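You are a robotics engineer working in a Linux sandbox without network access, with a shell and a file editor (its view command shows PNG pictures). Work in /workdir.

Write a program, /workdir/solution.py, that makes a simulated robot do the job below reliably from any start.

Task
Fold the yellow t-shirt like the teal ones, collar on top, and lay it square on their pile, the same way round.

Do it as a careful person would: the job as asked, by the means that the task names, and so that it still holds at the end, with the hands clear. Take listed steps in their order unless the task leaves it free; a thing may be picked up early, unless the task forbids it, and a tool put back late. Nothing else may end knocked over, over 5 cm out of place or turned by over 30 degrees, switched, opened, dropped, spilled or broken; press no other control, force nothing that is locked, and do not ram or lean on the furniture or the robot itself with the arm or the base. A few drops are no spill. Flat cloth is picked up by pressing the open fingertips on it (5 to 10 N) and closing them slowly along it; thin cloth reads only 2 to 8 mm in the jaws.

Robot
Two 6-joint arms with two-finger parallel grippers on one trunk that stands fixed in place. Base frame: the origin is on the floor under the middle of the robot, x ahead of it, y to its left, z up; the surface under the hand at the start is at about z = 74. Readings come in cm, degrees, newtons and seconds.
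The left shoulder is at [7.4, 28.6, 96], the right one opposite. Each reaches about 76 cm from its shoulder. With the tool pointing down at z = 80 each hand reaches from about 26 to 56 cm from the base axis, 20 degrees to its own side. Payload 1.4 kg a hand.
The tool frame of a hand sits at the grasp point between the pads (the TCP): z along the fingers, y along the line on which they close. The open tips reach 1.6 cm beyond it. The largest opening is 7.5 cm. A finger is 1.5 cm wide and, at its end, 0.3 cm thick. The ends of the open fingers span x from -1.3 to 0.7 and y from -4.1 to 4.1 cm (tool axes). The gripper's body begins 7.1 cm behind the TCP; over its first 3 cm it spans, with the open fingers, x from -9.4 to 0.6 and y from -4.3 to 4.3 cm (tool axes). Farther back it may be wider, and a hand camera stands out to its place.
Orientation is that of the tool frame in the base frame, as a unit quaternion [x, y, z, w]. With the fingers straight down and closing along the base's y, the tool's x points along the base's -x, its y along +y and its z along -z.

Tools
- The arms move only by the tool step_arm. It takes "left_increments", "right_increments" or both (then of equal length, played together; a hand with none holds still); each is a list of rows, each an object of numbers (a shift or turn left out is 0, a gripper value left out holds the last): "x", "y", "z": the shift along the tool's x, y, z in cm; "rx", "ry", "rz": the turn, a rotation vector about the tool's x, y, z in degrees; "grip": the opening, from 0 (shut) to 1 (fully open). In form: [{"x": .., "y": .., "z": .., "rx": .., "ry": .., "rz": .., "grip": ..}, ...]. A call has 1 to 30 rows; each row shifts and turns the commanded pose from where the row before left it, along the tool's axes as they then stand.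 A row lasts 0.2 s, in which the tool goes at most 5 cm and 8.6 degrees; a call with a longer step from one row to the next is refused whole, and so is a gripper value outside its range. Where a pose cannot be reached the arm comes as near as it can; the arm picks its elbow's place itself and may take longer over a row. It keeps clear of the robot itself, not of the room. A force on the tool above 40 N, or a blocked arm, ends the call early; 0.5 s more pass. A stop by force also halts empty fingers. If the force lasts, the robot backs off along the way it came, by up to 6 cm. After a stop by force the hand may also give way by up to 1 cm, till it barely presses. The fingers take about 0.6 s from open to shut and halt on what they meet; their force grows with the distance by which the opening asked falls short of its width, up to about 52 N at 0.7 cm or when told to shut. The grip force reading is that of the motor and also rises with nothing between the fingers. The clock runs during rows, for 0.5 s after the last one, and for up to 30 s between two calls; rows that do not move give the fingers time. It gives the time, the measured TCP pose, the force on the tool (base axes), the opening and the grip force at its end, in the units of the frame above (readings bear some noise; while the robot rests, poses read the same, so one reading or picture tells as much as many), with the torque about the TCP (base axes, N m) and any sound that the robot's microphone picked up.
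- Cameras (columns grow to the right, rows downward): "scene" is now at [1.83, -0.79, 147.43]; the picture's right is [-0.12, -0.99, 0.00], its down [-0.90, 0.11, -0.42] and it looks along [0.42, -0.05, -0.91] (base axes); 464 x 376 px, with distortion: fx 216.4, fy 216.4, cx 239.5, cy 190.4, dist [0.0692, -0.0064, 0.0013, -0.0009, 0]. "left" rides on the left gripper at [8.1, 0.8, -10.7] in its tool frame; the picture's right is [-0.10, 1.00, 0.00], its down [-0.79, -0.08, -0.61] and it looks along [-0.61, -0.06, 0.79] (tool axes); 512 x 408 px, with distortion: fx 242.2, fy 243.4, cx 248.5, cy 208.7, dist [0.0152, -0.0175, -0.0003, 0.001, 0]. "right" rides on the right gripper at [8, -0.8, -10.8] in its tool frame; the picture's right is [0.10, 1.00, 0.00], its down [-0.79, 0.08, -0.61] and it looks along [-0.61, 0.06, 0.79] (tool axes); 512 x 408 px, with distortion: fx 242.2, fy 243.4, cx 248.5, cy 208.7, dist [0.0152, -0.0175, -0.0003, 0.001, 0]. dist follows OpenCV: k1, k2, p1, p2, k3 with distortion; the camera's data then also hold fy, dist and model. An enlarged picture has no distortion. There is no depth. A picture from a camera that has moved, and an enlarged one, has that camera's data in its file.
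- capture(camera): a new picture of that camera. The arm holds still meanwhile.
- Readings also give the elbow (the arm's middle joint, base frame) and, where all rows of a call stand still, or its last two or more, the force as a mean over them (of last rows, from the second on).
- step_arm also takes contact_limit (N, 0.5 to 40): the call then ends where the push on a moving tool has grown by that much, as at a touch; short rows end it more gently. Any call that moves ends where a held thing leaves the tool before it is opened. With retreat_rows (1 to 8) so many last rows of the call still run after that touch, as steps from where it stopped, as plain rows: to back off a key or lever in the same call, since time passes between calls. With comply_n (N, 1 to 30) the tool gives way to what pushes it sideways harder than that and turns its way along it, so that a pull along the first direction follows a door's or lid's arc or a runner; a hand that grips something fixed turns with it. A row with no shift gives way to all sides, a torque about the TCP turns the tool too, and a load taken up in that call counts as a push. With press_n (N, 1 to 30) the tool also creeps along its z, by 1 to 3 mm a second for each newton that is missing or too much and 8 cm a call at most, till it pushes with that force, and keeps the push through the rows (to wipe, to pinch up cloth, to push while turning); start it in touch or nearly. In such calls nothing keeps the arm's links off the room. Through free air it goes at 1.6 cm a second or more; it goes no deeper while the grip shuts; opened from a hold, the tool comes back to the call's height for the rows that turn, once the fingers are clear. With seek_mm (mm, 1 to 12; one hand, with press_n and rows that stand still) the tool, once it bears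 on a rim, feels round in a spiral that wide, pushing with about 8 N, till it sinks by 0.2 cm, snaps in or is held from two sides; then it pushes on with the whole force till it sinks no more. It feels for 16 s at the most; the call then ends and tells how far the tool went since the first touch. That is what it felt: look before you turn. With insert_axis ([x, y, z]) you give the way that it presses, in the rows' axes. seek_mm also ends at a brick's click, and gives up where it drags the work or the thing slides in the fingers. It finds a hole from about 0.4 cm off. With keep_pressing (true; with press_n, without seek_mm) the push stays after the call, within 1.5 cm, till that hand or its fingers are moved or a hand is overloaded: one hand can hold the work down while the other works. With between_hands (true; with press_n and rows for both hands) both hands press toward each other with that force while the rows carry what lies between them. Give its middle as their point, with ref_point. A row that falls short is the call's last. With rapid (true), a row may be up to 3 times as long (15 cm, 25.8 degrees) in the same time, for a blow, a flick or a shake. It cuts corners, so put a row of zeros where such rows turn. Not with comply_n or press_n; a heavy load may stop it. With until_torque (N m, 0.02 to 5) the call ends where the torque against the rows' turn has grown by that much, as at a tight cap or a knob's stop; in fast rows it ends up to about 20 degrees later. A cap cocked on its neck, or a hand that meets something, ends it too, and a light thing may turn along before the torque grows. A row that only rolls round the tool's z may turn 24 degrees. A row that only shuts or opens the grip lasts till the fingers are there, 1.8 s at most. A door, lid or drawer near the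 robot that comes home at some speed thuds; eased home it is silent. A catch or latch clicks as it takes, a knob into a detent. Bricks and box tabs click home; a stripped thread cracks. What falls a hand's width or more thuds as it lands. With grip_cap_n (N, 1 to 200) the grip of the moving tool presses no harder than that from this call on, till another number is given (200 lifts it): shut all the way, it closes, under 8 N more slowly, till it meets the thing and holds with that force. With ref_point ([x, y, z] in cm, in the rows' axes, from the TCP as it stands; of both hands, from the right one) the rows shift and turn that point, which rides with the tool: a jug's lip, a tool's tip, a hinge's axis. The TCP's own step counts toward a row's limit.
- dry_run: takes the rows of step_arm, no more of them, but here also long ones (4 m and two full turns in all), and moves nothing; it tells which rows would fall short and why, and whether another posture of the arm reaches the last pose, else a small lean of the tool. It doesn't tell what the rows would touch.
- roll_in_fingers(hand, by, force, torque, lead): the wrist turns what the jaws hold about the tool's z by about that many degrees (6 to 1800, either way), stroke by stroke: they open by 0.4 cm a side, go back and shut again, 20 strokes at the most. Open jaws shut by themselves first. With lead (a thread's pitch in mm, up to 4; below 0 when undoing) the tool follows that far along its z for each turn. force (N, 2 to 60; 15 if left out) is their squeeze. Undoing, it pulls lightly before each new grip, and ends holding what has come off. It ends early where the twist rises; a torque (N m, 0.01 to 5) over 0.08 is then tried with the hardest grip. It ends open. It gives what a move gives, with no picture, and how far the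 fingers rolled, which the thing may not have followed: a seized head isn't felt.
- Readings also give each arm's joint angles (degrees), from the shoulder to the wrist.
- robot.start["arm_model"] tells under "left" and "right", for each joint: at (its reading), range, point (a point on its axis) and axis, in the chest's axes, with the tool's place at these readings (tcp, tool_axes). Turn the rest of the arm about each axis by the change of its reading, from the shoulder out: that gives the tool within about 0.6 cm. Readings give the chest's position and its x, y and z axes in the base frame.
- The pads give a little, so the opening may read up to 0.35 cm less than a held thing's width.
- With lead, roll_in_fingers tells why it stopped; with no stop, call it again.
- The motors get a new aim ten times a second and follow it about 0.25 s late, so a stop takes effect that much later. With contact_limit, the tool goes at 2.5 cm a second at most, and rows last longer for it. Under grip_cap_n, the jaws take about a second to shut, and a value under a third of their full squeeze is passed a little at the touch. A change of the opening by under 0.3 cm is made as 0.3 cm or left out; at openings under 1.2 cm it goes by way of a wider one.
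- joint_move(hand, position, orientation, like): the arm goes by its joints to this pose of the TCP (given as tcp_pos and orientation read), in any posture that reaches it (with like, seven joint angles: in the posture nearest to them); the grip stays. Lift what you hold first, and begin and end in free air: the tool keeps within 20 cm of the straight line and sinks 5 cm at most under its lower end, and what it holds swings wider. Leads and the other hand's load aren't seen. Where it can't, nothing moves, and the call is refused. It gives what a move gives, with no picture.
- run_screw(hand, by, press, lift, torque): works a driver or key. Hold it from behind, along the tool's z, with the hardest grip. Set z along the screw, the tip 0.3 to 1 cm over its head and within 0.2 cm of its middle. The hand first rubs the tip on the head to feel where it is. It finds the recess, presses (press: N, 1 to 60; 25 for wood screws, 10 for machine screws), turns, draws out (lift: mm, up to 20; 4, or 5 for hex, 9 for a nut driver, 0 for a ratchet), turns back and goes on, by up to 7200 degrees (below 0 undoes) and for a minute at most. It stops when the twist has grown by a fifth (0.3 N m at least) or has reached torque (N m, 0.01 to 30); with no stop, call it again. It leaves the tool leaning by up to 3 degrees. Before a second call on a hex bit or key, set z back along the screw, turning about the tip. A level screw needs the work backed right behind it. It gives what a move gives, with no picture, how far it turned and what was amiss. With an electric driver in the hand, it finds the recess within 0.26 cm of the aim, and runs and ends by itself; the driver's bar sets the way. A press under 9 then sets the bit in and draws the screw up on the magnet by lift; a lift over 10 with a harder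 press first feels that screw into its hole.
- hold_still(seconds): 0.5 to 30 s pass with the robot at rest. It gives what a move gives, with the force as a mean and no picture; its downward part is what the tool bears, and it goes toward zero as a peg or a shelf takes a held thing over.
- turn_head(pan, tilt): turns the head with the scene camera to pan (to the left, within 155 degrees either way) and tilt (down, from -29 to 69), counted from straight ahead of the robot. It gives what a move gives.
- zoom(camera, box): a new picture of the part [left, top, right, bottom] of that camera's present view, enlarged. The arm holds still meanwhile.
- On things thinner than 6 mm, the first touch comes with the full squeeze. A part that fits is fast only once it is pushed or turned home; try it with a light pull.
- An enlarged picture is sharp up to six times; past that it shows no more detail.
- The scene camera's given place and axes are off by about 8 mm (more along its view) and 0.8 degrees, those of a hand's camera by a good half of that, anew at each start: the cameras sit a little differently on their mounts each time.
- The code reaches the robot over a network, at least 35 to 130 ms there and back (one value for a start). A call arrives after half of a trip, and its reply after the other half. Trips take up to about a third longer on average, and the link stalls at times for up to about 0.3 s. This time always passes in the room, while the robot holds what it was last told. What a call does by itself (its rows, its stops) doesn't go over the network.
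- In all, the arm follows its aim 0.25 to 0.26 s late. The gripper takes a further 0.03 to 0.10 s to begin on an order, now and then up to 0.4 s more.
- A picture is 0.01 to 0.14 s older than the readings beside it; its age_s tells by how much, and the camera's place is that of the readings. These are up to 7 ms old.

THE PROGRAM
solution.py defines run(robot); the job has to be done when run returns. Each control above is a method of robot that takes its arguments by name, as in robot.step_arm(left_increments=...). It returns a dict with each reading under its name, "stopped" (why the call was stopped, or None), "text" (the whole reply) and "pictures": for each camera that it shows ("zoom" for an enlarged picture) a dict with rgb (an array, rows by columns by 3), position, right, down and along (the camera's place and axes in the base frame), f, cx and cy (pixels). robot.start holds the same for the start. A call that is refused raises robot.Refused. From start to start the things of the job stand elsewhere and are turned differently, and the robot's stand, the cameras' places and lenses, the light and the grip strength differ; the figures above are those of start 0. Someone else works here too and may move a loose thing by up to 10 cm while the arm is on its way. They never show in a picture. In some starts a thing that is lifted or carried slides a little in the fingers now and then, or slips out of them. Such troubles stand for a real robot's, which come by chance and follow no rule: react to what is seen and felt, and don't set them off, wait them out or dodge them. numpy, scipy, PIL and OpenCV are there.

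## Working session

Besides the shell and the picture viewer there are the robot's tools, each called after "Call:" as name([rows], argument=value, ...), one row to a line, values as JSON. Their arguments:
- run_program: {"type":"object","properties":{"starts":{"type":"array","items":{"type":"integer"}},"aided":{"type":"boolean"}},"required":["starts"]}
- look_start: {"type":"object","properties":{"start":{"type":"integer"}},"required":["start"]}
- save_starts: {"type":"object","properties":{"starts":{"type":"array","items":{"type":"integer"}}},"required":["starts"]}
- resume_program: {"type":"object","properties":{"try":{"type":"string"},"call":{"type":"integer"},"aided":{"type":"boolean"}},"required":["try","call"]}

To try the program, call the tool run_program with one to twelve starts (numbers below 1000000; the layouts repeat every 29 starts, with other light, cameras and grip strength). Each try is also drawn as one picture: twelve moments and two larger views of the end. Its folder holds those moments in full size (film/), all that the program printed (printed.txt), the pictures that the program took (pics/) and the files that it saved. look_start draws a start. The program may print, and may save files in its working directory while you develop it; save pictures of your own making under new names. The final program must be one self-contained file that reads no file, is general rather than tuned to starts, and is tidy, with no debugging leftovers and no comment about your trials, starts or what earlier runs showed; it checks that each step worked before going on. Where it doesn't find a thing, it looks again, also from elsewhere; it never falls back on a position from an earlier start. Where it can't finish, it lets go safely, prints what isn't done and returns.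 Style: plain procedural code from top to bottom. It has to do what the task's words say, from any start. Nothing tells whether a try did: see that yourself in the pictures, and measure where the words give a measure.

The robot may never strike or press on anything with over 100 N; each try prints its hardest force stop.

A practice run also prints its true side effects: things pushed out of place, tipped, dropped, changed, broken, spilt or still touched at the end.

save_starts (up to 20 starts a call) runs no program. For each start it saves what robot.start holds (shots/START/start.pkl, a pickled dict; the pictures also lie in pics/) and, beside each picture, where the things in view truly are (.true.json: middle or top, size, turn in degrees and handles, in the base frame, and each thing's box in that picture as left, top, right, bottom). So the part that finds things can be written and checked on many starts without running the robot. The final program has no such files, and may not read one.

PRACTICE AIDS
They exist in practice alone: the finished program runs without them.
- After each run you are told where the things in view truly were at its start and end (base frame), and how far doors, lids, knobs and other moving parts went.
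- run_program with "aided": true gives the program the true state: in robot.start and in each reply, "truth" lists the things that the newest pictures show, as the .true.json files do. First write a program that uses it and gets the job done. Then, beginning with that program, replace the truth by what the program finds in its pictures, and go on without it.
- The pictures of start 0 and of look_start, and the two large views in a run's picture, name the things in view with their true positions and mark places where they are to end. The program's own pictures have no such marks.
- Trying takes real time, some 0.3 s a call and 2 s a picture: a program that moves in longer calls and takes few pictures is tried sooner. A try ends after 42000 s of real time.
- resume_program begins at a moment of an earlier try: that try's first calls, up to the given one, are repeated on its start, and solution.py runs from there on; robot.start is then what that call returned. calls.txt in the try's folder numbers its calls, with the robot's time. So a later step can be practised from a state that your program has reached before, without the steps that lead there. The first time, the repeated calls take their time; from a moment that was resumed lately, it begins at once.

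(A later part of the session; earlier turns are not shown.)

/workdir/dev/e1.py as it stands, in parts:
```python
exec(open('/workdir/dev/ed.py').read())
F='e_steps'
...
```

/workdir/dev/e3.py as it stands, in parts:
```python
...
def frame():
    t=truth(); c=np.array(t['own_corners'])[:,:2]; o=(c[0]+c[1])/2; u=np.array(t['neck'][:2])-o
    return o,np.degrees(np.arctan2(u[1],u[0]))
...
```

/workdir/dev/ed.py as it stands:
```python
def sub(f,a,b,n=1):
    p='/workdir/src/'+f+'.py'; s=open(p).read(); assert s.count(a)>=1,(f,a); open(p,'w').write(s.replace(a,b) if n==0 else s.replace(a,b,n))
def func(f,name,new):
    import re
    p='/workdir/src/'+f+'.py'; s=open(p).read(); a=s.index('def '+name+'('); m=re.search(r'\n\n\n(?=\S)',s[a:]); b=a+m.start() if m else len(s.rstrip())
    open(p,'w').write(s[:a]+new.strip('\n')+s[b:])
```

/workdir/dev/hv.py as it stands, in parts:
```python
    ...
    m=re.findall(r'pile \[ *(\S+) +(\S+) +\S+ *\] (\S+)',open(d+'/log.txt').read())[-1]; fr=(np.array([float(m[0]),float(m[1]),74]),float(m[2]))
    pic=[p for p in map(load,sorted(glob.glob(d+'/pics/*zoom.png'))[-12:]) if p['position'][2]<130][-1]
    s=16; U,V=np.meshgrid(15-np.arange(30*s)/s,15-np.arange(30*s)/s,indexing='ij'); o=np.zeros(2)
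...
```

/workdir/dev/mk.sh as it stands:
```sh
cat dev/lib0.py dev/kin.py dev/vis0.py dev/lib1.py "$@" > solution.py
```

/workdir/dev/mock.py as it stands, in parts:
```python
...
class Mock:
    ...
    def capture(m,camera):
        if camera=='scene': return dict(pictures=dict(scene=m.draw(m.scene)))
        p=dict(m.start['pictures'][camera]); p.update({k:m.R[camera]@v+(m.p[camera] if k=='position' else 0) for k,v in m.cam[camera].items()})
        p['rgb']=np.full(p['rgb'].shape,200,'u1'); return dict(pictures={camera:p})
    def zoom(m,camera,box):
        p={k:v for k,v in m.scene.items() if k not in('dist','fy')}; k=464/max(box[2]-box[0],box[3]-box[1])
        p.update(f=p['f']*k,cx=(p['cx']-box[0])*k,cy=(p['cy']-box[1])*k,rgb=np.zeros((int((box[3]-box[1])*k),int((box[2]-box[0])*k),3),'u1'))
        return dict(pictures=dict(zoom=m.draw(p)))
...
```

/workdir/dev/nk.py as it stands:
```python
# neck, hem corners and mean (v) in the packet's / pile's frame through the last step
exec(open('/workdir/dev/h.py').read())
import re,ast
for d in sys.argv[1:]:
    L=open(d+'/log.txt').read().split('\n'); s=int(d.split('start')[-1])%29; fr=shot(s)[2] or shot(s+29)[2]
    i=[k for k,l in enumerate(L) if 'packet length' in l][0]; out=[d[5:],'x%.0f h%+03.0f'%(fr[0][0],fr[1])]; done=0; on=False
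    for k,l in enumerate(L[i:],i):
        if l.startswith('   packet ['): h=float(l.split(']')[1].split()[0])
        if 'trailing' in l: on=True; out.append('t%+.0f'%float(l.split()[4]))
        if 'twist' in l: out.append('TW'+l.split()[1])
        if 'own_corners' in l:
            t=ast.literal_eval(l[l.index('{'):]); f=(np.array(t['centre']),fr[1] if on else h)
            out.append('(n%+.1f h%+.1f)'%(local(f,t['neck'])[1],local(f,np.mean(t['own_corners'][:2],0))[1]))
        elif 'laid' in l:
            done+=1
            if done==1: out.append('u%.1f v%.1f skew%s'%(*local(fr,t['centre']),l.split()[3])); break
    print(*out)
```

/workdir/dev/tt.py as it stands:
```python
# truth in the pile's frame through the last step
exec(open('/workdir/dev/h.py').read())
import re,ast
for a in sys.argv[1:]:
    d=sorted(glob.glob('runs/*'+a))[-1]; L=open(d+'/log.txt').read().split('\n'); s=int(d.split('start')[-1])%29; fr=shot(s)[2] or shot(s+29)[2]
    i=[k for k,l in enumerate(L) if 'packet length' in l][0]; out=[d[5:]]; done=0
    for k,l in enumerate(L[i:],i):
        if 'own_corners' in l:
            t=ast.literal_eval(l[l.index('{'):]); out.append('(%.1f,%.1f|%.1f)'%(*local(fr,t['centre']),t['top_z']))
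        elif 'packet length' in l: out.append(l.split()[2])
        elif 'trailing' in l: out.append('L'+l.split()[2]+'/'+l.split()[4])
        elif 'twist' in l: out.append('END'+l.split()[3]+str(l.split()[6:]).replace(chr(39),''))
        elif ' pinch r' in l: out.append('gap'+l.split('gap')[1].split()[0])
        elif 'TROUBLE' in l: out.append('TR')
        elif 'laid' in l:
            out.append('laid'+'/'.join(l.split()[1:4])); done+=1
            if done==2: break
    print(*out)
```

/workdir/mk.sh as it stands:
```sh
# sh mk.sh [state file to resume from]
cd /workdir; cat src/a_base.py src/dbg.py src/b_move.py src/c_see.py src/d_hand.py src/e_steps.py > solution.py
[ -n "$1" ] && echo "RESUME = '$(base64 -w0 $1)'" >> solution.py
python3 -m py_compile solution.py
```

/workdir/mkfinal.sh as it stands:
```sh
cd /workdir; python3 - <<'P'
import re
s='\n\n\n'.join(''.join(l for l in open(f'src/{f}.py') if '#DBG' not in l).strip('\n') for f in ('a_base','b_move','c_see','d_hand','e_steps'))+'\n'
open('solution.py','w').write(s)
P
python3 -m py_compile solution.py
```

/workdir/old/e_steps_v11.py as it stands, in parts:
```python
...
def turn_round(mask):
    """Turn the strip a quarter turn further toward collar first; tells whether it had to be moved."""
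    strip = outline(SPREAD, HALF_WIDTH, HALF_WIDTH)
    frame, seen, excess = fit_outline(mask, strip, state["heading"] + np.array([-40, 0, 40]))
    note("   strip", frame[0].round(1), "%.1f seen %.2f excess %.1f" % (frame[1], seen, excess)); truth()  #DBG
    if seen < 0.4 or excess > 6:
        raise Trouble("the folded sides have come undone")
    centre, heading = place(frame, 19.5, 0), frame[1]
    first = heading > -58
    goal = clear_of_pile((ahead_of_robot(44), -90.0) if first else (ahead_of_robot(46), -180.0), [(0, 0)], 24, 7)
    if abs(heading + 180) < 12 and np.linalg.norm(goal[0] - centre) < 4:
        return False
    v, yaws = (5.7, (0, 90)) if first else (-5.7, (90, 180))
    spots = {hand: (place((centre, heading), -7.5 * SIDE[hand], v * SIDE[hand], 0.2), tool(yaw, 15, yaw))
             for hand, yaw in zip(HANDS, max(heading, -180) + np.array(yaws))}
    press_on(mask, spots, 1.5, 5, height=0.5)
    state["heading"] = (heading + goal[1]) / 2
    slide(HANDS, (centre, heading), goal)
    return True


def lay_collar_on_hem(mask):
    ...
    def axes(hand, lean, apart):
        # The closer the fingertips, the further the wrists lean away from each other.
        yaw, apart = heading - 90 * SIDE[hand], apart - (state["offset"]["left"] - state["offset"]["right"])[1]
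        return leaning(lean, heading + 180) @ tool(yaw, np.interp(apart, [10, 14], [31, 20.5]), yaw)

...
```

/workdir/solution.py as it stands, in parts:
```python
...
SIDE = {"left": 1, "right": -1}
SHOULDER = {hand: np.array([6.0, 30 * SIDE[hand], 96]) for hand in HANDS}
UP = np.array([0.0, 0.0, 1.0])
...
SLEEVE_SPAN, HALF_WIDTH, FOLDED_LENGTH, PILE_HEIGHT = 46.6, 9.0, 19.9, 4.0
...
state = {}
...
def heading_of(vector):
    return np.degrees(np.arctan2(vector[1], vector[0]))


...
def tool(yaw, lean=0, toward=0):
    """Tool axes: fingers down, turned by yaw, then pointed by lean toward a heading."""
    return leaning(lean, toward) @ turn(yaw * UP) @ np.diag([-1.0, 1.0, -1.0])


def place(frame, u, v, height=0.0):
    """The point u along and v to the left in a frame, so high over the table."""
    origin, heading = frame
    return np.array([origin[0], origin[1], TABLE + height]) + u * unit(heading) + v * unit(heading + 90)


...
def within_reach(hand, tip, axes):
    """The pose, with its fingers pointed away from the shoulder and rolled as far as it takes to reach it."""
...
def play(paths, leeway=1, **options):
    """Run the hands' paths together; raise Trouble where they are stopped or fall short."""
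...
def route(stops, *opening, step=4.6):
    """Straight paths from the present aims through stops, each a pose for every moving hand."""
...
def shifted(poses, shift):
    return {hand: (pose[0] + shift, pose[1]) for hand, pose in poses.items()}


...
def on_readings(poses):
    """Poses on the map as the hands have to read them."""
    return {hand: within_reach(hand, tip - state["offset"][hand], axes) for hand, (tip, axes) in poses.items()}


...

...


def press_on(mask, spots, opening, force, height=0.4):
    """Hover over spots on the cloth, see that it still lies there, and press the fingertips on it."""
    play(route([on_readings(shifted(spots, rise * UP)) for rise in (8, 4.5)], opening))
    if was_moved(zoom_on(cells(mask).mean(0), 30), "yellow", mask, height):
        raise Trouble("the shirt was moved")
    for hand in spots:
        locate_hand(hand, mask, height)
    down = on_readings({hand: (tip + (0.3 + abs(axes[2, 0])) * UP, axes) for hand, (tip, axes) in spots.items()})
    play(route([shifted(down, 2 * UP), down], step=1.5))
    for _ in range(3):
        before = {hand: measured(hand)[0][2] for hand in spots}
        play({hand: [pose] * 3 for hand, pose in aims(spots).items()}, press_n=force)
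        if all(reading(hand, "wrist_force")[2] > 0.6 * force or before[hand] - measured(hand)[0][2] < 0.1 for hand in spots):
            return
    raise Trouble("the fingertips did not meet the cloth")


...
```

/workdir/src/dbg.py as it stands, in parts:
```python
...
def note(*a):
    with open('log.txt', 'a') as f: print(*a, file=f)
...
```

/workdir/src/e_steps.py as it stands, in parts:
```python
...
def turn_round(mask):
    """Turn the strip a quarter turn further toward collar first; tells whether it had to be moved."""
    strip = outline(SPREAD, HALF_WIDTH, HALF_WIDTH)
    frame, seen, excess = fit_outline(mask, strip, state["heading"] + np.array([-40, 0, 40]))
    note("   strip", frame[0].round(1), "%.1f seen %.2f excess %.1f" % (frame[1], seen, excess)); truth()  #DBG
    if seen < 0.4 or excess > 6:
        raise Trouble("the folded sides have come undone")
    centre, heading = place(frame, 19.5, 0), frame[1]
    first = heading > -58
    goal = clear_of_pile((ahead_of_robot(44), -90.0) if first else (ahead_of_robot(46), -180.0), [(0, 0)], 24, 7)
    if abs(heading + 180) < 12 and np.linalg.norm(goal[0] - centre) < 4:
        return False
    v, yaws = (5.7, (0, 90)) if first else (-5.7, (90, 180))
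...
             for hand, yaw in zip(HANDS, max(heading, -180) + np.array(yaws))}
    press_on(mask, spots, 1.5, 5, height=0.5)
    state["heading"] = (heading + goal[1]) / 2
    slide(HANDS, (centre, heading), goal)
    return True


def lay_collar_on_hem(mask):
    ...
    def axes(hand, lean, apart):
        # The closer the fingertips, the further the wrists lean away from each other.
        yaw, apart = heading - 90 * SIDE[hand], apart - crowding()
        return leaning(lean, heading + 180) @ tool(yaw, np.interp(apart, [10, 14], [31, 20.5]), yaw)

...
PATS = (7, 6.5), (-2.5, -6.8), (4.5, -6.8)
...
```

View /workdir/pics/a.png

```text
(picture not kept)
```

```bash
cd /workdir && cp src/e_steps.py old/e_steps_v11.py && cat > /tmp/t.py <<'EOF'
exec(open('/workdir/dev/ed.py').read())
sub('d_hand','''def press_on(''','''def crowding():
    """How much closer to each other the hands read than they are; the robot keeps them apart by its readings."""
    return (state["offset"]["left"] - state["offset"]["right"])[1]


def press_on(''')
sub('e_steps','''apart - (state["offset"]["left"] - state["offset"]["right"])[1]''','''apart - crowding()''')
sub('e_steps','''    spots = {hand: (place((centre, heading), -7.5 * SIDE[hand], v * SIDE[hand], 0.2), tool(yaw, 15, yaw))''','''    lean = np.interp(crowding(), [0.5, 4], [15, 21])
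    spots = {hand: (place((centre, heading), -7.5 * SIDE[hand], v * SIDE[hand], 0.2), tool(yaw, lean, yaw))''')
EOF
python3 /tmp/t.py
cat > dev/pats.py <<'EOF'


_pat = pat_flat
def pat_flat(frame):
    _pat(frame)
    top = lambda: [t['top_z'] for t in state['reading']['truth'] if 'neck' in t]
    state['robot'].capture(camera='scene')
    yaw, out = heading_of(frame[0] - SHOULDER["right"]), [top()]
    for u, v in (0.5, -3), (7.5, -6.3), (4, 0), (0, 6.3), (-6.5, 6), (-6.5, 0), (-6.5, -6):
        spot = place(frame, u, v, PILE_HEIGHT + 7)
        if spot[0] < 23: continue
        above = on_readings({"right": (spot, tool(yaw, np.interp(spot[0], [23, 32], [-24, 0]), yaw))})
        play(route([shifted(above, -depth * UP) for depth in (0, 3, 4.6, 4.6, 0)], 1.5, step=3.2))
        out.append((u, v, top()))
    note('   PATS', out)
    play(route([{'right': within_reach('right', place(frame, -4, 2, 22), tool(frame[1]))}], 7.5)); state['robot'].zoom(camera='right', box=[70, 0, 430, 290])
EOF
sh mkfinal.sh && timeout 300 python3 dev/mock.py 10 27 2>&1 | tail -3; sh mk.sh && cat dev/pats.py >> solution.py && python3 -m py_compile solution.py && echo ok
```

```text
10 stage 4 clock 129 cpu 8.9 [ 0.2 -2.7] 0.2 
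27 stage 4 clock 121 cpu 8.2 [ 0.6 -3. ] 1.1 
ok
```

Call:
run_program(starts=[262,263,265,268,270,272,273,278,279,280,281,286], aided=true)

```text
start 262: the program ran to its end; ended at 161 s after 168 calls; force stops 0; side effects: none; picture: runs/053_start262/film.png
truly, at the start (base frame, cm): yellow t-shirt middle [50.5, 0.8, 74.2], its own corners (two of the hem, then the upper outer ends) [[27.2, -9.6, 74.2], [33.7, 19.9, 74.2], [65.3, 21.1, 74.3], [55.4, -23.9, 74.3]], the middle of its top edge [68.1, -3.1, 74.2], 100% lying open; folded teal t-shirt middle [42.3, -39.5, 77.0], turned -100.0 degrees; folded teal t-shirt middle [41.6, -39.0, 75.0], turned -102.0 degrees
truly, at the end (base frame, cm): yellow t-shirt middle [40.9, -38.2, 79.4], its own corners (two of the hem, then the upper outer ends) [[50.5, -35.3, 79.0], [45.6, -45.9, 78.7], [45.3, -36.8, 79.6], [43.2, -29.4, 79.5]], the middle of its top edge [50.1, -40.8, 78.2], 28% lying open; folded teal t-shirt middle [42.3, -39.5, 77.0], turned -100.0 degrees; folded teal t-shirt middle [41.6, -39.0, 75.0], turned -102.0 degrees

start 263: the program ran to its end; ended at 179 s after 169 calls; force stops 0; side effects: none; picture: runs/053_start263/film.png
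truly, at the start (base frame, cm): yellow t-shirt middle [41.2, -5.8, 74.2], its own corners (two of the hem, then the upper outer ends) [[20.8, -21.0, 74.2], [20.6, 9.1, 74.2], [51.1, 17.3, 74.3], [51.4, -28.8, 74.3]], the middle of its top edge [59.2, -5.7, 74.2], 100% lying open; folded teal t-shirt middle [36.0, -45.9, 77.0], turned -106.0 degrees; folded teal t-shirt middle [35.2, -45.4, 75.0], turned -109.0 degrees
truly, at the end (base frame, cm): yellow t-shirt middle [34.9, -45.8, 79.4], its own corners (two of the hem, then the upper outer ends) [[42.7, -43.3, 78.7], [37.5, -53.8, 78.7], [40.3, -44.5, 79.7], [38.3, -49.4, 79.3]], the middle of its top edge [43.5, -48.5, 78.2], 29% lying open; folded teal t-shirt middle [36.0, -46.0, 77.0], turned -106.0 degrees; folded teal t-shirt middle [35.2, -45.4, 75.0], turned -109.0 degrees

start 265: the program ran to its end; ended at 165 s after 169 calls; force stops 0; side effects: none; picture: runs/053_start265/film.png
truly, at the start (base frame, cm): yellow t-shirt middle [41.0, 9.4, 74.2], its own corners (two of the hem, then the upper outer ends) [[19.1, -3.6, 74.2], [22.1, 26.4, 74.2], [53.3, 31.3, 74.3], [48.7, -14.6, 74.3]], the middle of its top edge [58.9, 7.6, 74.2], 100% lying open; folded teal t-shirt middle [33.3, -35.0, 77.0], turned -92.0 degrees; folded teal t-shirt middle [32.7, -34.5, 75.0], turned -95.0 degrees
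truly, at the end (base frame, cm): yellow t-shirt middle [32.5, -35.6, 79.2], its own corners (two of the hem, then the upper outer ends) [[40.0, -30.9, 78.6], [38.9, -42.6, 78.6], [35.5, -34.0, 79.1], [37.3, -37.1, 78.6]], the middle of its top edge [42.5, -35.5, 78.4], 31% lying open; folded teal t-shirt middle [33.3, -35.0, 77.0], turned -92.0 degrees; folded teal t-shirt middle [32.7, -34.5, 75.0], turned -95.0 degrees

start 268: the program ran to its end; ended at 173 s after 171 calls; force stops 0; side effects: none; picture: runs/053_start268/film.png
truly, at the start (base frame, cm): yellow t-shirt middle [45.2, 4.6, 74.2], its own corners (two of the hem, then the upper outer ends) [[21.7, -5.3, 74.2], [28.7, 24.0, 74.2], [60.3, 24.6, 74.3], [49.7, -20.2, 74.3]], the middle of its top edge [62.7, 0.4, 74.2], 100% lying open; folded teal t-shirt middle [34.1, -33.6, 77.0], turned -83.0 degrees; folded teal t-shirt middle [33.5, -32.9, 75.0], turned -85.0 degrees
truly, at the end (base frame, cm): yellow t-shirt middle [33.8, -33.9, 79.3], its own corners (two of the hem, then the upper outer ends) [[41.6, -28.4, 78.7], [41.4, -40.7, 78.7], [35.6, -28.6, 80.3], [35.9, -29.9, 78.6]], the middle of its top edge [42.9, -33.7, 78.2], 28% lying open; folded teal t-shirt middle [34.1, -33.6, 77.0], turned -83.0 degrees; folded teal t-shirt middle [33.5, -32.9, 75.0], turned -85.0 degrees

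start 270: the program ran to its end; ended at 167 s after 170 calls; force stops 0; side effects: none; picture: runs/053_start270/film.png
truly, at the start (base frame, cm): yellow t-shirt middle [38.0, 7.5, 74.2], its own corners (two of the hem, then the upper outer ends) [[16.7, -6.5, 74.2], [18.3, 23.5, 74.2], [49.3, 29.9, 74.3], [46.9, -16.0, 74.3]], the middle of its top edge [56.0, 6.5, 74.2], 100% lying open; folded teal t-shirt middle [36.9, -34.3, 77.0], turned -96.0 degrees; folded teal t-shirt middle [36.2, -33.7, 75.0], turned -99.0 degrees
truly, at the end (base frame, cm): yellow t-shirt middle [36.0, -34.5, 79.3], its own corners (two of the hem, then the upper outer ends) [[44.1, -30.4, 78.6], [40.6, -42.6, 78.7], [40.0, -31.6, 79.4], [39.5, -36.8, 79.0]], the middle of its top edge [45.7, -36.1, 78.2], 30% lying open; folded teal t-shirt middle [36.9, -34.3, 77.0], turned -96.0 degrees; folded teal t-shirt middle [36.2, -33.7, 75.0], turned -99.0 degrees

start 272: the program ran to its end; ended at 178 s after 168 calls; force stops 0; side effects: none; picture: runs/053_start272/film.png
truly, at the start (base frame, cm): yellow t-shirt middle [52.8, 6.9, 74.2], its own corners (two of the hem, then the upper outer ends) [[33.2, -9.3, 74.2], [31.5, 20.8, 74.2], [61.6, 30.5, 74.3], [64.2, -15.5, 74.3]], the middle of its top edge [70.8, 7.9, 74.2], 100% lying open; folded teal t-shirt middle [48.8, -38.5, 77.0], turned -93.0 degrees; folded teal t-shirt middle [48.2, -38.0, 75.0], turned -96.0 degrees
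truly, at the end (base frame, cm): yellow t-shirt middle [48.2, -38.1, 79.3], its own corners (two of the hem, then the upper outer ends) [[56.0, -33.7, 78.7], [54.0, -45.0, 79.0], [52.0, -35.1, 79.7], [51.6, -40.4, 79.3]], the middle of its top edge [57.9, -38.8, 78.2], 30% lying open; folded teal t-shirt middle [48.8, -38.5, 77.0], turned -93.0 degrees; folded teal t-shirt middle [48.2, -38.0, 75.0], turned -96.0 degrees

start 273: the program ran to its end; ended at 159 s after 152 calls; force stops 0; side effects: none; picture: runs/053_start273/film.png
truly, at the start (base frame, cm): yellow t-shirt middle [42.2, -2.3, 74.2], its own corners (two of the hem, then the upper outer ends) [[21.5, -17.2, 74.2], [21.8, 13.0, 74.2], [52.5, 20.6, 74.3], [52.0, -25.5, 74.3]], the middle of its top edge [60.2, -2.5, 74.2], 100% lying open; folded teal t-shirt middle [32.2, -47.7, 77.0], turned -86.0 degrees; folded teal t-shirt middle [31.6, -47.3, 75.0], turned -89.0 degrees
truly, at the end (base frame, cm): yellow t-shirt middle [31.6, -46.9, 79.4], its own corners (two of the hem, then the upper outer ends) [[40.3, -42.7, 78.7], [36.4, -54.3, 78.6], [36.7, -43.6, 79.7], [35.4, -48.6, 79.4]], the middle of its top edge [41.1, -47.7, 78.2], 29% lying open; folded teal t-shirt middle [32.2, -47.7, 77.0], turned -86.0 degrees; folded teal t-shirt middle [31.6, -47.3, 75.0], turned -89.0 degrees

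start 278: the program ran to its end; ended at 163 s after 167 calls; force stops 0; side effects: none; picture: runs/053_start278/film.png
truly, at the start (base frame, cm): yellow t-shirt middle [40.9, 6.9, 74.2], its own corners (two of the hem, then the upper outer ends) [[18.4, -5.0, 74.2], [22.8, 24.8, 74.2], [54.2, 28.2, 74.3], [47.5, -17.3, 74.3]], the middle of its top edge [58.7, 4.3, 74.2], 100% lying open; folded teal t-shirt middle [31.1, -40.5, 77.0], turned -96.0 degrees; folded teal t-shirt middle [30.4, -40.0, 75.0], turned -98.0 degrees
truly, at the end (base frame, cm): yellow t-shirt middle [30.3, -39.5, 79.3], its own corners (two of the hem, then the upper outer ends) [[38.9, -35.7, 78.9], [37.4, -47.1, 79.4], [34.1, -37.5, 78.6], [32.1, -34.9, 78.8]], the middle of its top edge [40.0, -40.8, 78.2], 30% lying open; folded teal t-shirt middle [31.1, -40.5, 77.0], turned -96.0 degrees; folded teal t-shirt middle [30.4, -40.0, 75.0], turned -98.0 degrees

start 279: the program ran to its end; ended at 181 s after 170 calls; force stops 0; side effects: none; picture: runs/053_start279/film.png
truly, at the start (base frame, cm): yellow t-shirt middle [41.9, 11.3, 74.2], its own corners (two of the hem, then the upper outer ends) [[20.3, -2.1, 74.2], [22.6, 27.9, 74.2], [53.7, 33.5, 74.3], [50.2, -12.4, 74.3]], the middle of its top edge [59.8, 10.0, 74.2], 100% lying open; folded teal t-shirt middle [41.1, -35.2, 77.0], turned -88.0 degrees; folded teal t-shirt middle [40.6, -34.8, 75.0], turned -90.0 degrees
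truly, at the end (base frame, cm): yellow t-shirt middle [40.5, -35.2, 79.4], its own corners (two of the hem, then the upper outer ends) [[47.1, -29.7, 78.8], [47.1, -40.0, 79.1], [43.1, -32.3, 79.7], [44.4, -34.7, 78.8]], the middle of its top edge [49.6, -35.0, 78.2], 29% lying open; folded teal t-shirt middle [41.1, -35.2, 77.0], turned -88.0 degrees; folded teal t-shirt middle [40.6, -34.8, 75.0], turned -90.0 degrees

start 280: the program ran to its end; ended at 153 s after 154 calls; force stops 0; side effects: none; picture: runs/053_start280/film.png
truly, at the start (base frame, cm): yellow t-shirt middle [42.5, -0.5, 74.2], its own corners (two of the hem, then the upper outer ends) [[21.5, -14.9, 74.2], [22.5, 15.2, 74.2], [53.4, 22.1, 74.3], [51.8, -23.9, 74.3]], the middle of its top edge [60.5, -1.1, 74.2], 100% lying open; folded teal t-shirt middle [39.1, -49.9, 77.0], turned -77.0 degrees; folded teal t-shirt middle [38.4, -49.2, 75.0], turned -80.0 degrees
truly, at the end (base frame, cm): yellow t-shirt middle [38.3, -51.1, 79.2], its own corners (two of the hem, then the upper outer ends) [[43.9, -44.8, 78.7], [47.7, -54.9, 79.5], [38.9, -47.2, 79.0], [43.2, -50.0, 78.5]], the middle of its top edge [47.8, -48.6, 78.2], 30% lying open; folded teal t-shirt middle [39.1, -49.9, 77.0], turned -77.0 degrees; folded teal t-shirt middle [38.4, -49.2, 75.0], turned -80.0 degrees

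start 281: the program ran to its end; ended at 164 s after 169 calls; force stops 0; side effects: none; picture: runs/053_start281/film.png
truly, at the start (base frame, cm): yellow t-shirt middle [39.4, -6.8, 74.2], its own corners (two of the hem, then the upper outer ends) [[17.0, -18.9, 74.2], [21.2, 11.0, 74.2], [52.6, 14.6, 74.3], [46.2, -31.0, 74.3]], the middle of its top edge [57.2, -9.3, 74.2], 100% lying open; folded teal t-shirt middle [37.5, -55.7, 77.0], turned -120.0 degrees; folded teal t-shirt middle [36.7, -54.7, 75.0], turned -122.0 degrees
truly, at the end (base frame, cm): yellow t-shirt middle [36.5, -55.2, 79.3], its own corners (two of the hem, then the upper outer ends) [[45.9, -56.9, 78.7], [36.9, -65.4, 78.6], [40.4, -54.5, 79.7], [39.2, -58.0, 79.0]], the middle of its top edge [44.8, -60.3, 78.6], 30% lying open; folded teal t-shirt middle [37.5, -55.7, 77.0], turned -120.0 degrees; folded teal t-shirt middle [36.7, -54.7, 75.0], turned -122.0 degrees

start 286: the program ran to its end; ended at 171 s after 171 calls; force stops 0; side effects: none; picture: runs/053_start286/film.png
truly, at the start (base frame, cm): yellow t-shirt middle [51.4, 8.6, 74.2], its own corners (two of the hem, then the upper outer ends) [[29.7, -4.7, 74.2], [32.2, 25.3, 74.2], [63.3, 30.8, 74.3], [59.6, -15.1, 74.3]], the middle of its top edge [69.3, 7.2, 74.2], 100% lying open; folded teal t-shirt middle [44.9, -40.9, 77.0], turned -73.0 degrees
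truly, at the end (base frame, cm): yellow t-shirt middle [44.7, -41.1, 79.3], its own corners (two of the hem, then the upper outer ends) [[50.2, -33.3, 78.6], [53.4, -45.5, 78.5], [47.1, -37.0, 78.6], [41.9, -32.5, 79.4]], the middle of its top edge [54.2, -38.8, 78.2], 30% lying open; folded teal t-shirt middle [44.9, -40.9, 77.0], turned -73.0 degrees; folded teal t-shirt middle [44.1, -40.2, 75.0], turned -75.0 degrees
```

```bash
cd /workdir && sh mkfinal.sh; R=$(ls runs | grep ^053); python3 dev/tt.py $R | sed 's/gap.*END/END/'; grep PATS runs/053_*/log.txt; python3 dev/nk.py runs/053_* | sed 's/) t.*TW/) TW/'; python3 dev/hv.py $R; cp pics/a.png pics/b.png; sed "s/<130\]\[-1\]/<130][-2]/" dev/hv.py > /tmp/hv2.py; python3 /tmp/hv2.py $R; python3 - <<'EOF'
import cv2,numpy as np
a,b=cv2.imread('/workdir/pics/a.png'),cv2.imread('/workdir/pics/b.png')
t=[np.hstack([x[r*480+50:r*480+430,c*480+60:c*480+420] for x in(a,b)]) for r in range(3) for c in range(4)]
cv2.imwrite('/workdir/pics/a.png',cv2.resize(np.vstack([np.hstack(t[i:i+3]) for i in range(0,12,3)]),None,fx=.88,fy=.88,interpolation=cv2.INTER_AREA))
EOF
```

```text
053_start262 19.6 (-8.7,39.6|78.0) (-2.7,26.6|78.0) END-7.9[1.0, 0.7, 1.2] (-1.5,1.2|83.3) (-1.5,1.1|82.7) laid0.3/0.6/-2.2 (-1.6,1.0|81.9) laid0.3/0.7/-1.6
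053_start263 19.7 (-8.0,46.9|78.0) (-0.9,25.4|78.0) END-6.4[-0.2, -0.1, -0.8] (-1.0,0.0|83.8) (-1.1,-0.2|82.8) laid0.4/-0.7/-2.2 (-1.1,-0.2|81.9) laid0.3/-0.7/-1.6
053_start265 19.4 (5.8,33.9|77.4) (-0.9,25.4|77.1) END-6.5[-0.1, -0.1, -0.4] (-0.7,-0.3|83.5) (-0.8,-0.6|81.4) laid0.2/-0.7/1.3 (-0.8,-0.6|81.1) laid0.1/-0.6/1.4
053_start268 19.4 (9.6,33.5|77.9) (-1.2,25.5|77.5) END-6.7[0.4, 0.3, -0.8] (-0.3,-0.3|82.8) (-0.3,-0.3|81.6) laid0.8/-0.3/-0.3 (-0.3,-0.3|81.5) laid0.7/-0.3/-0.3
053_start270 19.5 (-0.1,34.6|77.6) (-1.1,26.0|77.6) END-7.9[1.2, 1.1, 1.1] (-0.9,-0.1|82.7) (-0.9,-0.3|82.1) laid0.4/-0.4/-1.8 (-0.9,-0.3|81.8) laid0.4/-0.4/-1.2
053_start272 19.8 (-10.5,38.9|77.4) (-1.3,26.3|77.2) END-8.9[2.0, 2.0, 2.0] (-0.7,0.5|81.8) (-0.6,0.5|81.8) laid1.3/0.3/1.5 (-0.6,0.5|81.5) laid1.3/0.3/1.1
053_start273 19.7 (11.7,49.2|77.6) (-1.5,26.5|77.3) END-6.0[-0.9, -0.7, -0.6] (-0.5,0.9|82.8) (-0.5,0.8|81.9) laid1.1/0.6/-3.7 (-0.5,0.8|81.4) laid0.9/0.1/-6.5
053_start278 19.0 (4.1,40.5|78.2) (-1.4,26.4|77.7) END-8.1[1.3, 1.4, 1.7] (-0.8,1.0|82.6) (-0.9,0.9|82.0) laid0.3/0.6/-1.5 (-0.9,0.9|81.5) laid0.3/0.6/-1.4
053_start279 19.7 (0.8,34.0|77.6) (-0.9,25.5|77.3) END-6.8[0.1, -0.0, -0.3] (-0.6,0.2|83.1) (-0.6,0.1|82.3) laid0.8/-0.6/-0.1 (-0.6,0.0|81.6) laid0.7/-0.5/-0.1
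053_start280 19.3 (12.3,50.0|77.9) (-1.3,25.9|77.2) END-7.8[1.1, 1.0, 0.8] (-1.1,-0.9|82.4) (-1.0,-1.0|81.6) laid-0.1/-1.0/3.2 (-1.0,-1.0|81.5) laid-0.1/-0.9/2.8
053_start281 19.1 (-26.0,49.8|78.0) (-2.7,26.3|77.3) END-8.4[1.5, 1.9, 1.5] (-1.1,-0.1|82.0) (-1.1,-0.1|81.8) laid0.8/-0.3/-5.1 (-1.1,-0.1|81.3) laid0.5/-1.0/-3.2
053_start286 20.1 (6.5,40.3|77.8) (-1.1,25.2|77.6) END-7.9[0.9, 1.0, 1.0] (-0.2,-0.1|82.2) (-0.2,-0.1|82.0) laid1.6/-0.8/-0.1 (-0.2,-0.1|81.5) laid1.4/-0.6/-2.3
runs/053_start262/log.txt:   PATS [[82.1], (0.5, -3, [82.1]), (7.5, -6.3, [82.1]), (4, 0, [82.1]), (0, 6.3, [82.1]), (-6.5, 6, [82.1]), (-6.5, 0, [82.1]), (-6.5, -6, [81.9])]
runs/053_start263/log.txt:   PATS [[81.9], (0.5, -3, [81.9]), (7.5, -6.3, [81.9]), (4, 0, [81.9]), (0, 6.3, [81.9]), (-6.5, 6, [81.9]), (-6.5, 0, [81.9]), (-6.5, -6, [81.9])]
runs/053_start265/log.txt:   PATS [[81.2], (0.5, -3, [81.2]), (7.5, -6.3, [81.2]), (4, 0, [81.2]), (0, 6.3, [81.2]), (-6.5, 6, [81.2]), (-6.5, 0, [81.2]), (-6.5, -6, [81.1])]
runs/053_start268/log.txt:   PATS [[81.5], (0.5, -3, [81.5]), (7.5, -6.3, [81.5]), (4, 0, [81.5]), (0, 6.3, [81.5]), (-6.5, 6, [81.5]), (-6.5, 0, [81.5]), (-6.5, -6, [81.5])]
runs/053_start270/log.txt:   PATS [[81.8], (0.5, -3, [81.8]), (7.5, -6.3, [81.8]), (4, 0, [81.8]), (0, 6.3, [81.8]), (-6.5, 6, [81.8]), (-6.5, 0, [81.8]), (-6.5, -6, [81.8])]
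runs/053_start272/log.txt:   PATS [[81.5], (0.5, -3, [81.5]), (7.5, -6.3, [81.5]), (4, 0, [81.5]), (0, 6.3, [81.5]), (-6.5, 6, [81.5]), (-6.5, 0, [81.5]), (-6.5, -6, [81.5])]
runs/053_start273/log.txt:   PATS [[81.5], (0.5, -3, [81.5]), (7.5, -6.3, [81.5]), (4, 0, [81.5]), (0, 6.3, [81.5]), (-6.5, 6, [81.5]), (-6.5, 0, [81.5]), (-6.5, -6, [81.4])]
runs/053_start278/log.txt:   PATS [[81.6], (0.5, -3, [81.6]), (7.5, -6.3, [81.6]), (4, 0, [81.6]), (0, 6.3, [81.5]), (-6.5, 6, [81.5]), (-6.5, 0, [81.5])]
runs/053_start279/log.txt:   PATS [[81.7], (0.5, -3, [81.7]), (7.5, -6.3, [81.7]), (4, 0, [81.7]), (0, 6.3, [81.7]), (-6.5, 6, [81.7]), (-6.5, 0, [81.7]), (-6.5, -6, [81.6])]
runs/053_start280/log.txt:   PATS [[81.5], (0.5, -3, [81.5]), (7.5, -6.3, [81.5]), (4, 0, [81.5]), (0, 6.3, [81.5]), (-6.5, 6, [81.5]), (-6.5, 0, [81.5]), (-6.5, -6, [81.5])]
runs/053_start281/log.txt:   PATS [[81.4], (0.5, -3, [81.4]), (7.5, -6.3, [81.4]), (4, 0, [81.4]), (0, 6.3, [81.4]), (-6.5, 6, [81.3]), (-6.5, 0, [81.3]), (-6.5, -6, [81.3])]
runs/053_start286/log.txt:   PATS [[81.7], (0.5, -3, [81.7]), (7.5, -6.3, [81.7]), (4, 0, [81.7]), (0, 6.3, [81.5]), (-6.5, 6, [81.5]), (-6.5, 0, [81.5]), (-6.5, -6, [81.5])]
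053_start262 x42 h-10 (n-0.4 h-0.6) (n-0.3 h-0.4) TW-2.1 (n-1.3 h-1.1) (n-1.2 h-1.1) u-1.5 v1.1 skew-2.2
053_start263 x36 h-16 (n+1.0 h-0.9) (n+1.2 h-0.9) TW-12.1 (n-0.5 h-1.4) (n-0.2 h-1.2) u-1.1 v-0.2 skew-2.2
053_start265 x33 h-02 (n+0.4 h-0.5) (n+0.5 h-0.5) TW1.3 (n+0.0 h-1.2) (n+0.4 h-0.9) u-0.8 v-0.6 skew1.3
053_start268 x34 h+07 (n-0.3 h-1.4) (n-0.3 h-1.4) TW9.2 (n-1.0 h-1.3) (n-0.9 h-1.6) u-0.3 v-0.3 skew-0.3
053_start270 x37 h-06 (n+0.3 h-1.0) (n+0.3 h-0.9) TW-3.2 (n-0.9 h-1.4) (n-0.6 h-1.3) u-0.9 v-0.3 skew-1.8
053_start272 x49 h-03 (n+1.1 h-0.1) (n+1.0 h-0.1) TW2.9 (n-0.4 h-0.9) (n-0.2 h-0.9) u-0.6 v0.5 skew1.5
053_start273 x32 h+04 (n+0.2 h-1.5) (n-0.0 h-1.6) TW-1.5 (n-1.8 h-2.0) (n-1.5 h-2.1) u-0.5 v0.8 skew-3.7
053_start278 x31 h-06 (n+0.0 h-0.1) (n+0.3 h+0.2) TW-14.2 (n-0.5 h-1.1) (n-0.3 h-1.1) u-0.9 v0.9 skew-1.5
053_start279 x41 h+02 (n+1.0 h+0.2) (n+1.0 h+0.1) TW-13.8 (n-0.4 h-0.1) (n-0.2 h+0.0) u-0.6 v0.1 skew-0.1
053_start280 x39 h+13 (n+0.1 h-0.5) (n-0.1 h-0.5) TW4.3 (n+0.1 h-0.5) (n+0.3 h-0.5) u-1.0 v-1.0 skew3.2
053_start281 x38 h-30 (n+1.4 h-1.4) (n+1.4 h-1.5) TW-6.9 (n-0.5 h-2.6) (n-0.4 h-2.7) u-1.1 v-0.1 skew-5.1
053_start286 x45 h+17 (n+0.1 h-0.9) (n+0.3 h-0.6) TW-10.4 (n-0.8 h-0.5) (n-0.6 h-0.5) u-0.2 v-0.1 skew-0.1
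```

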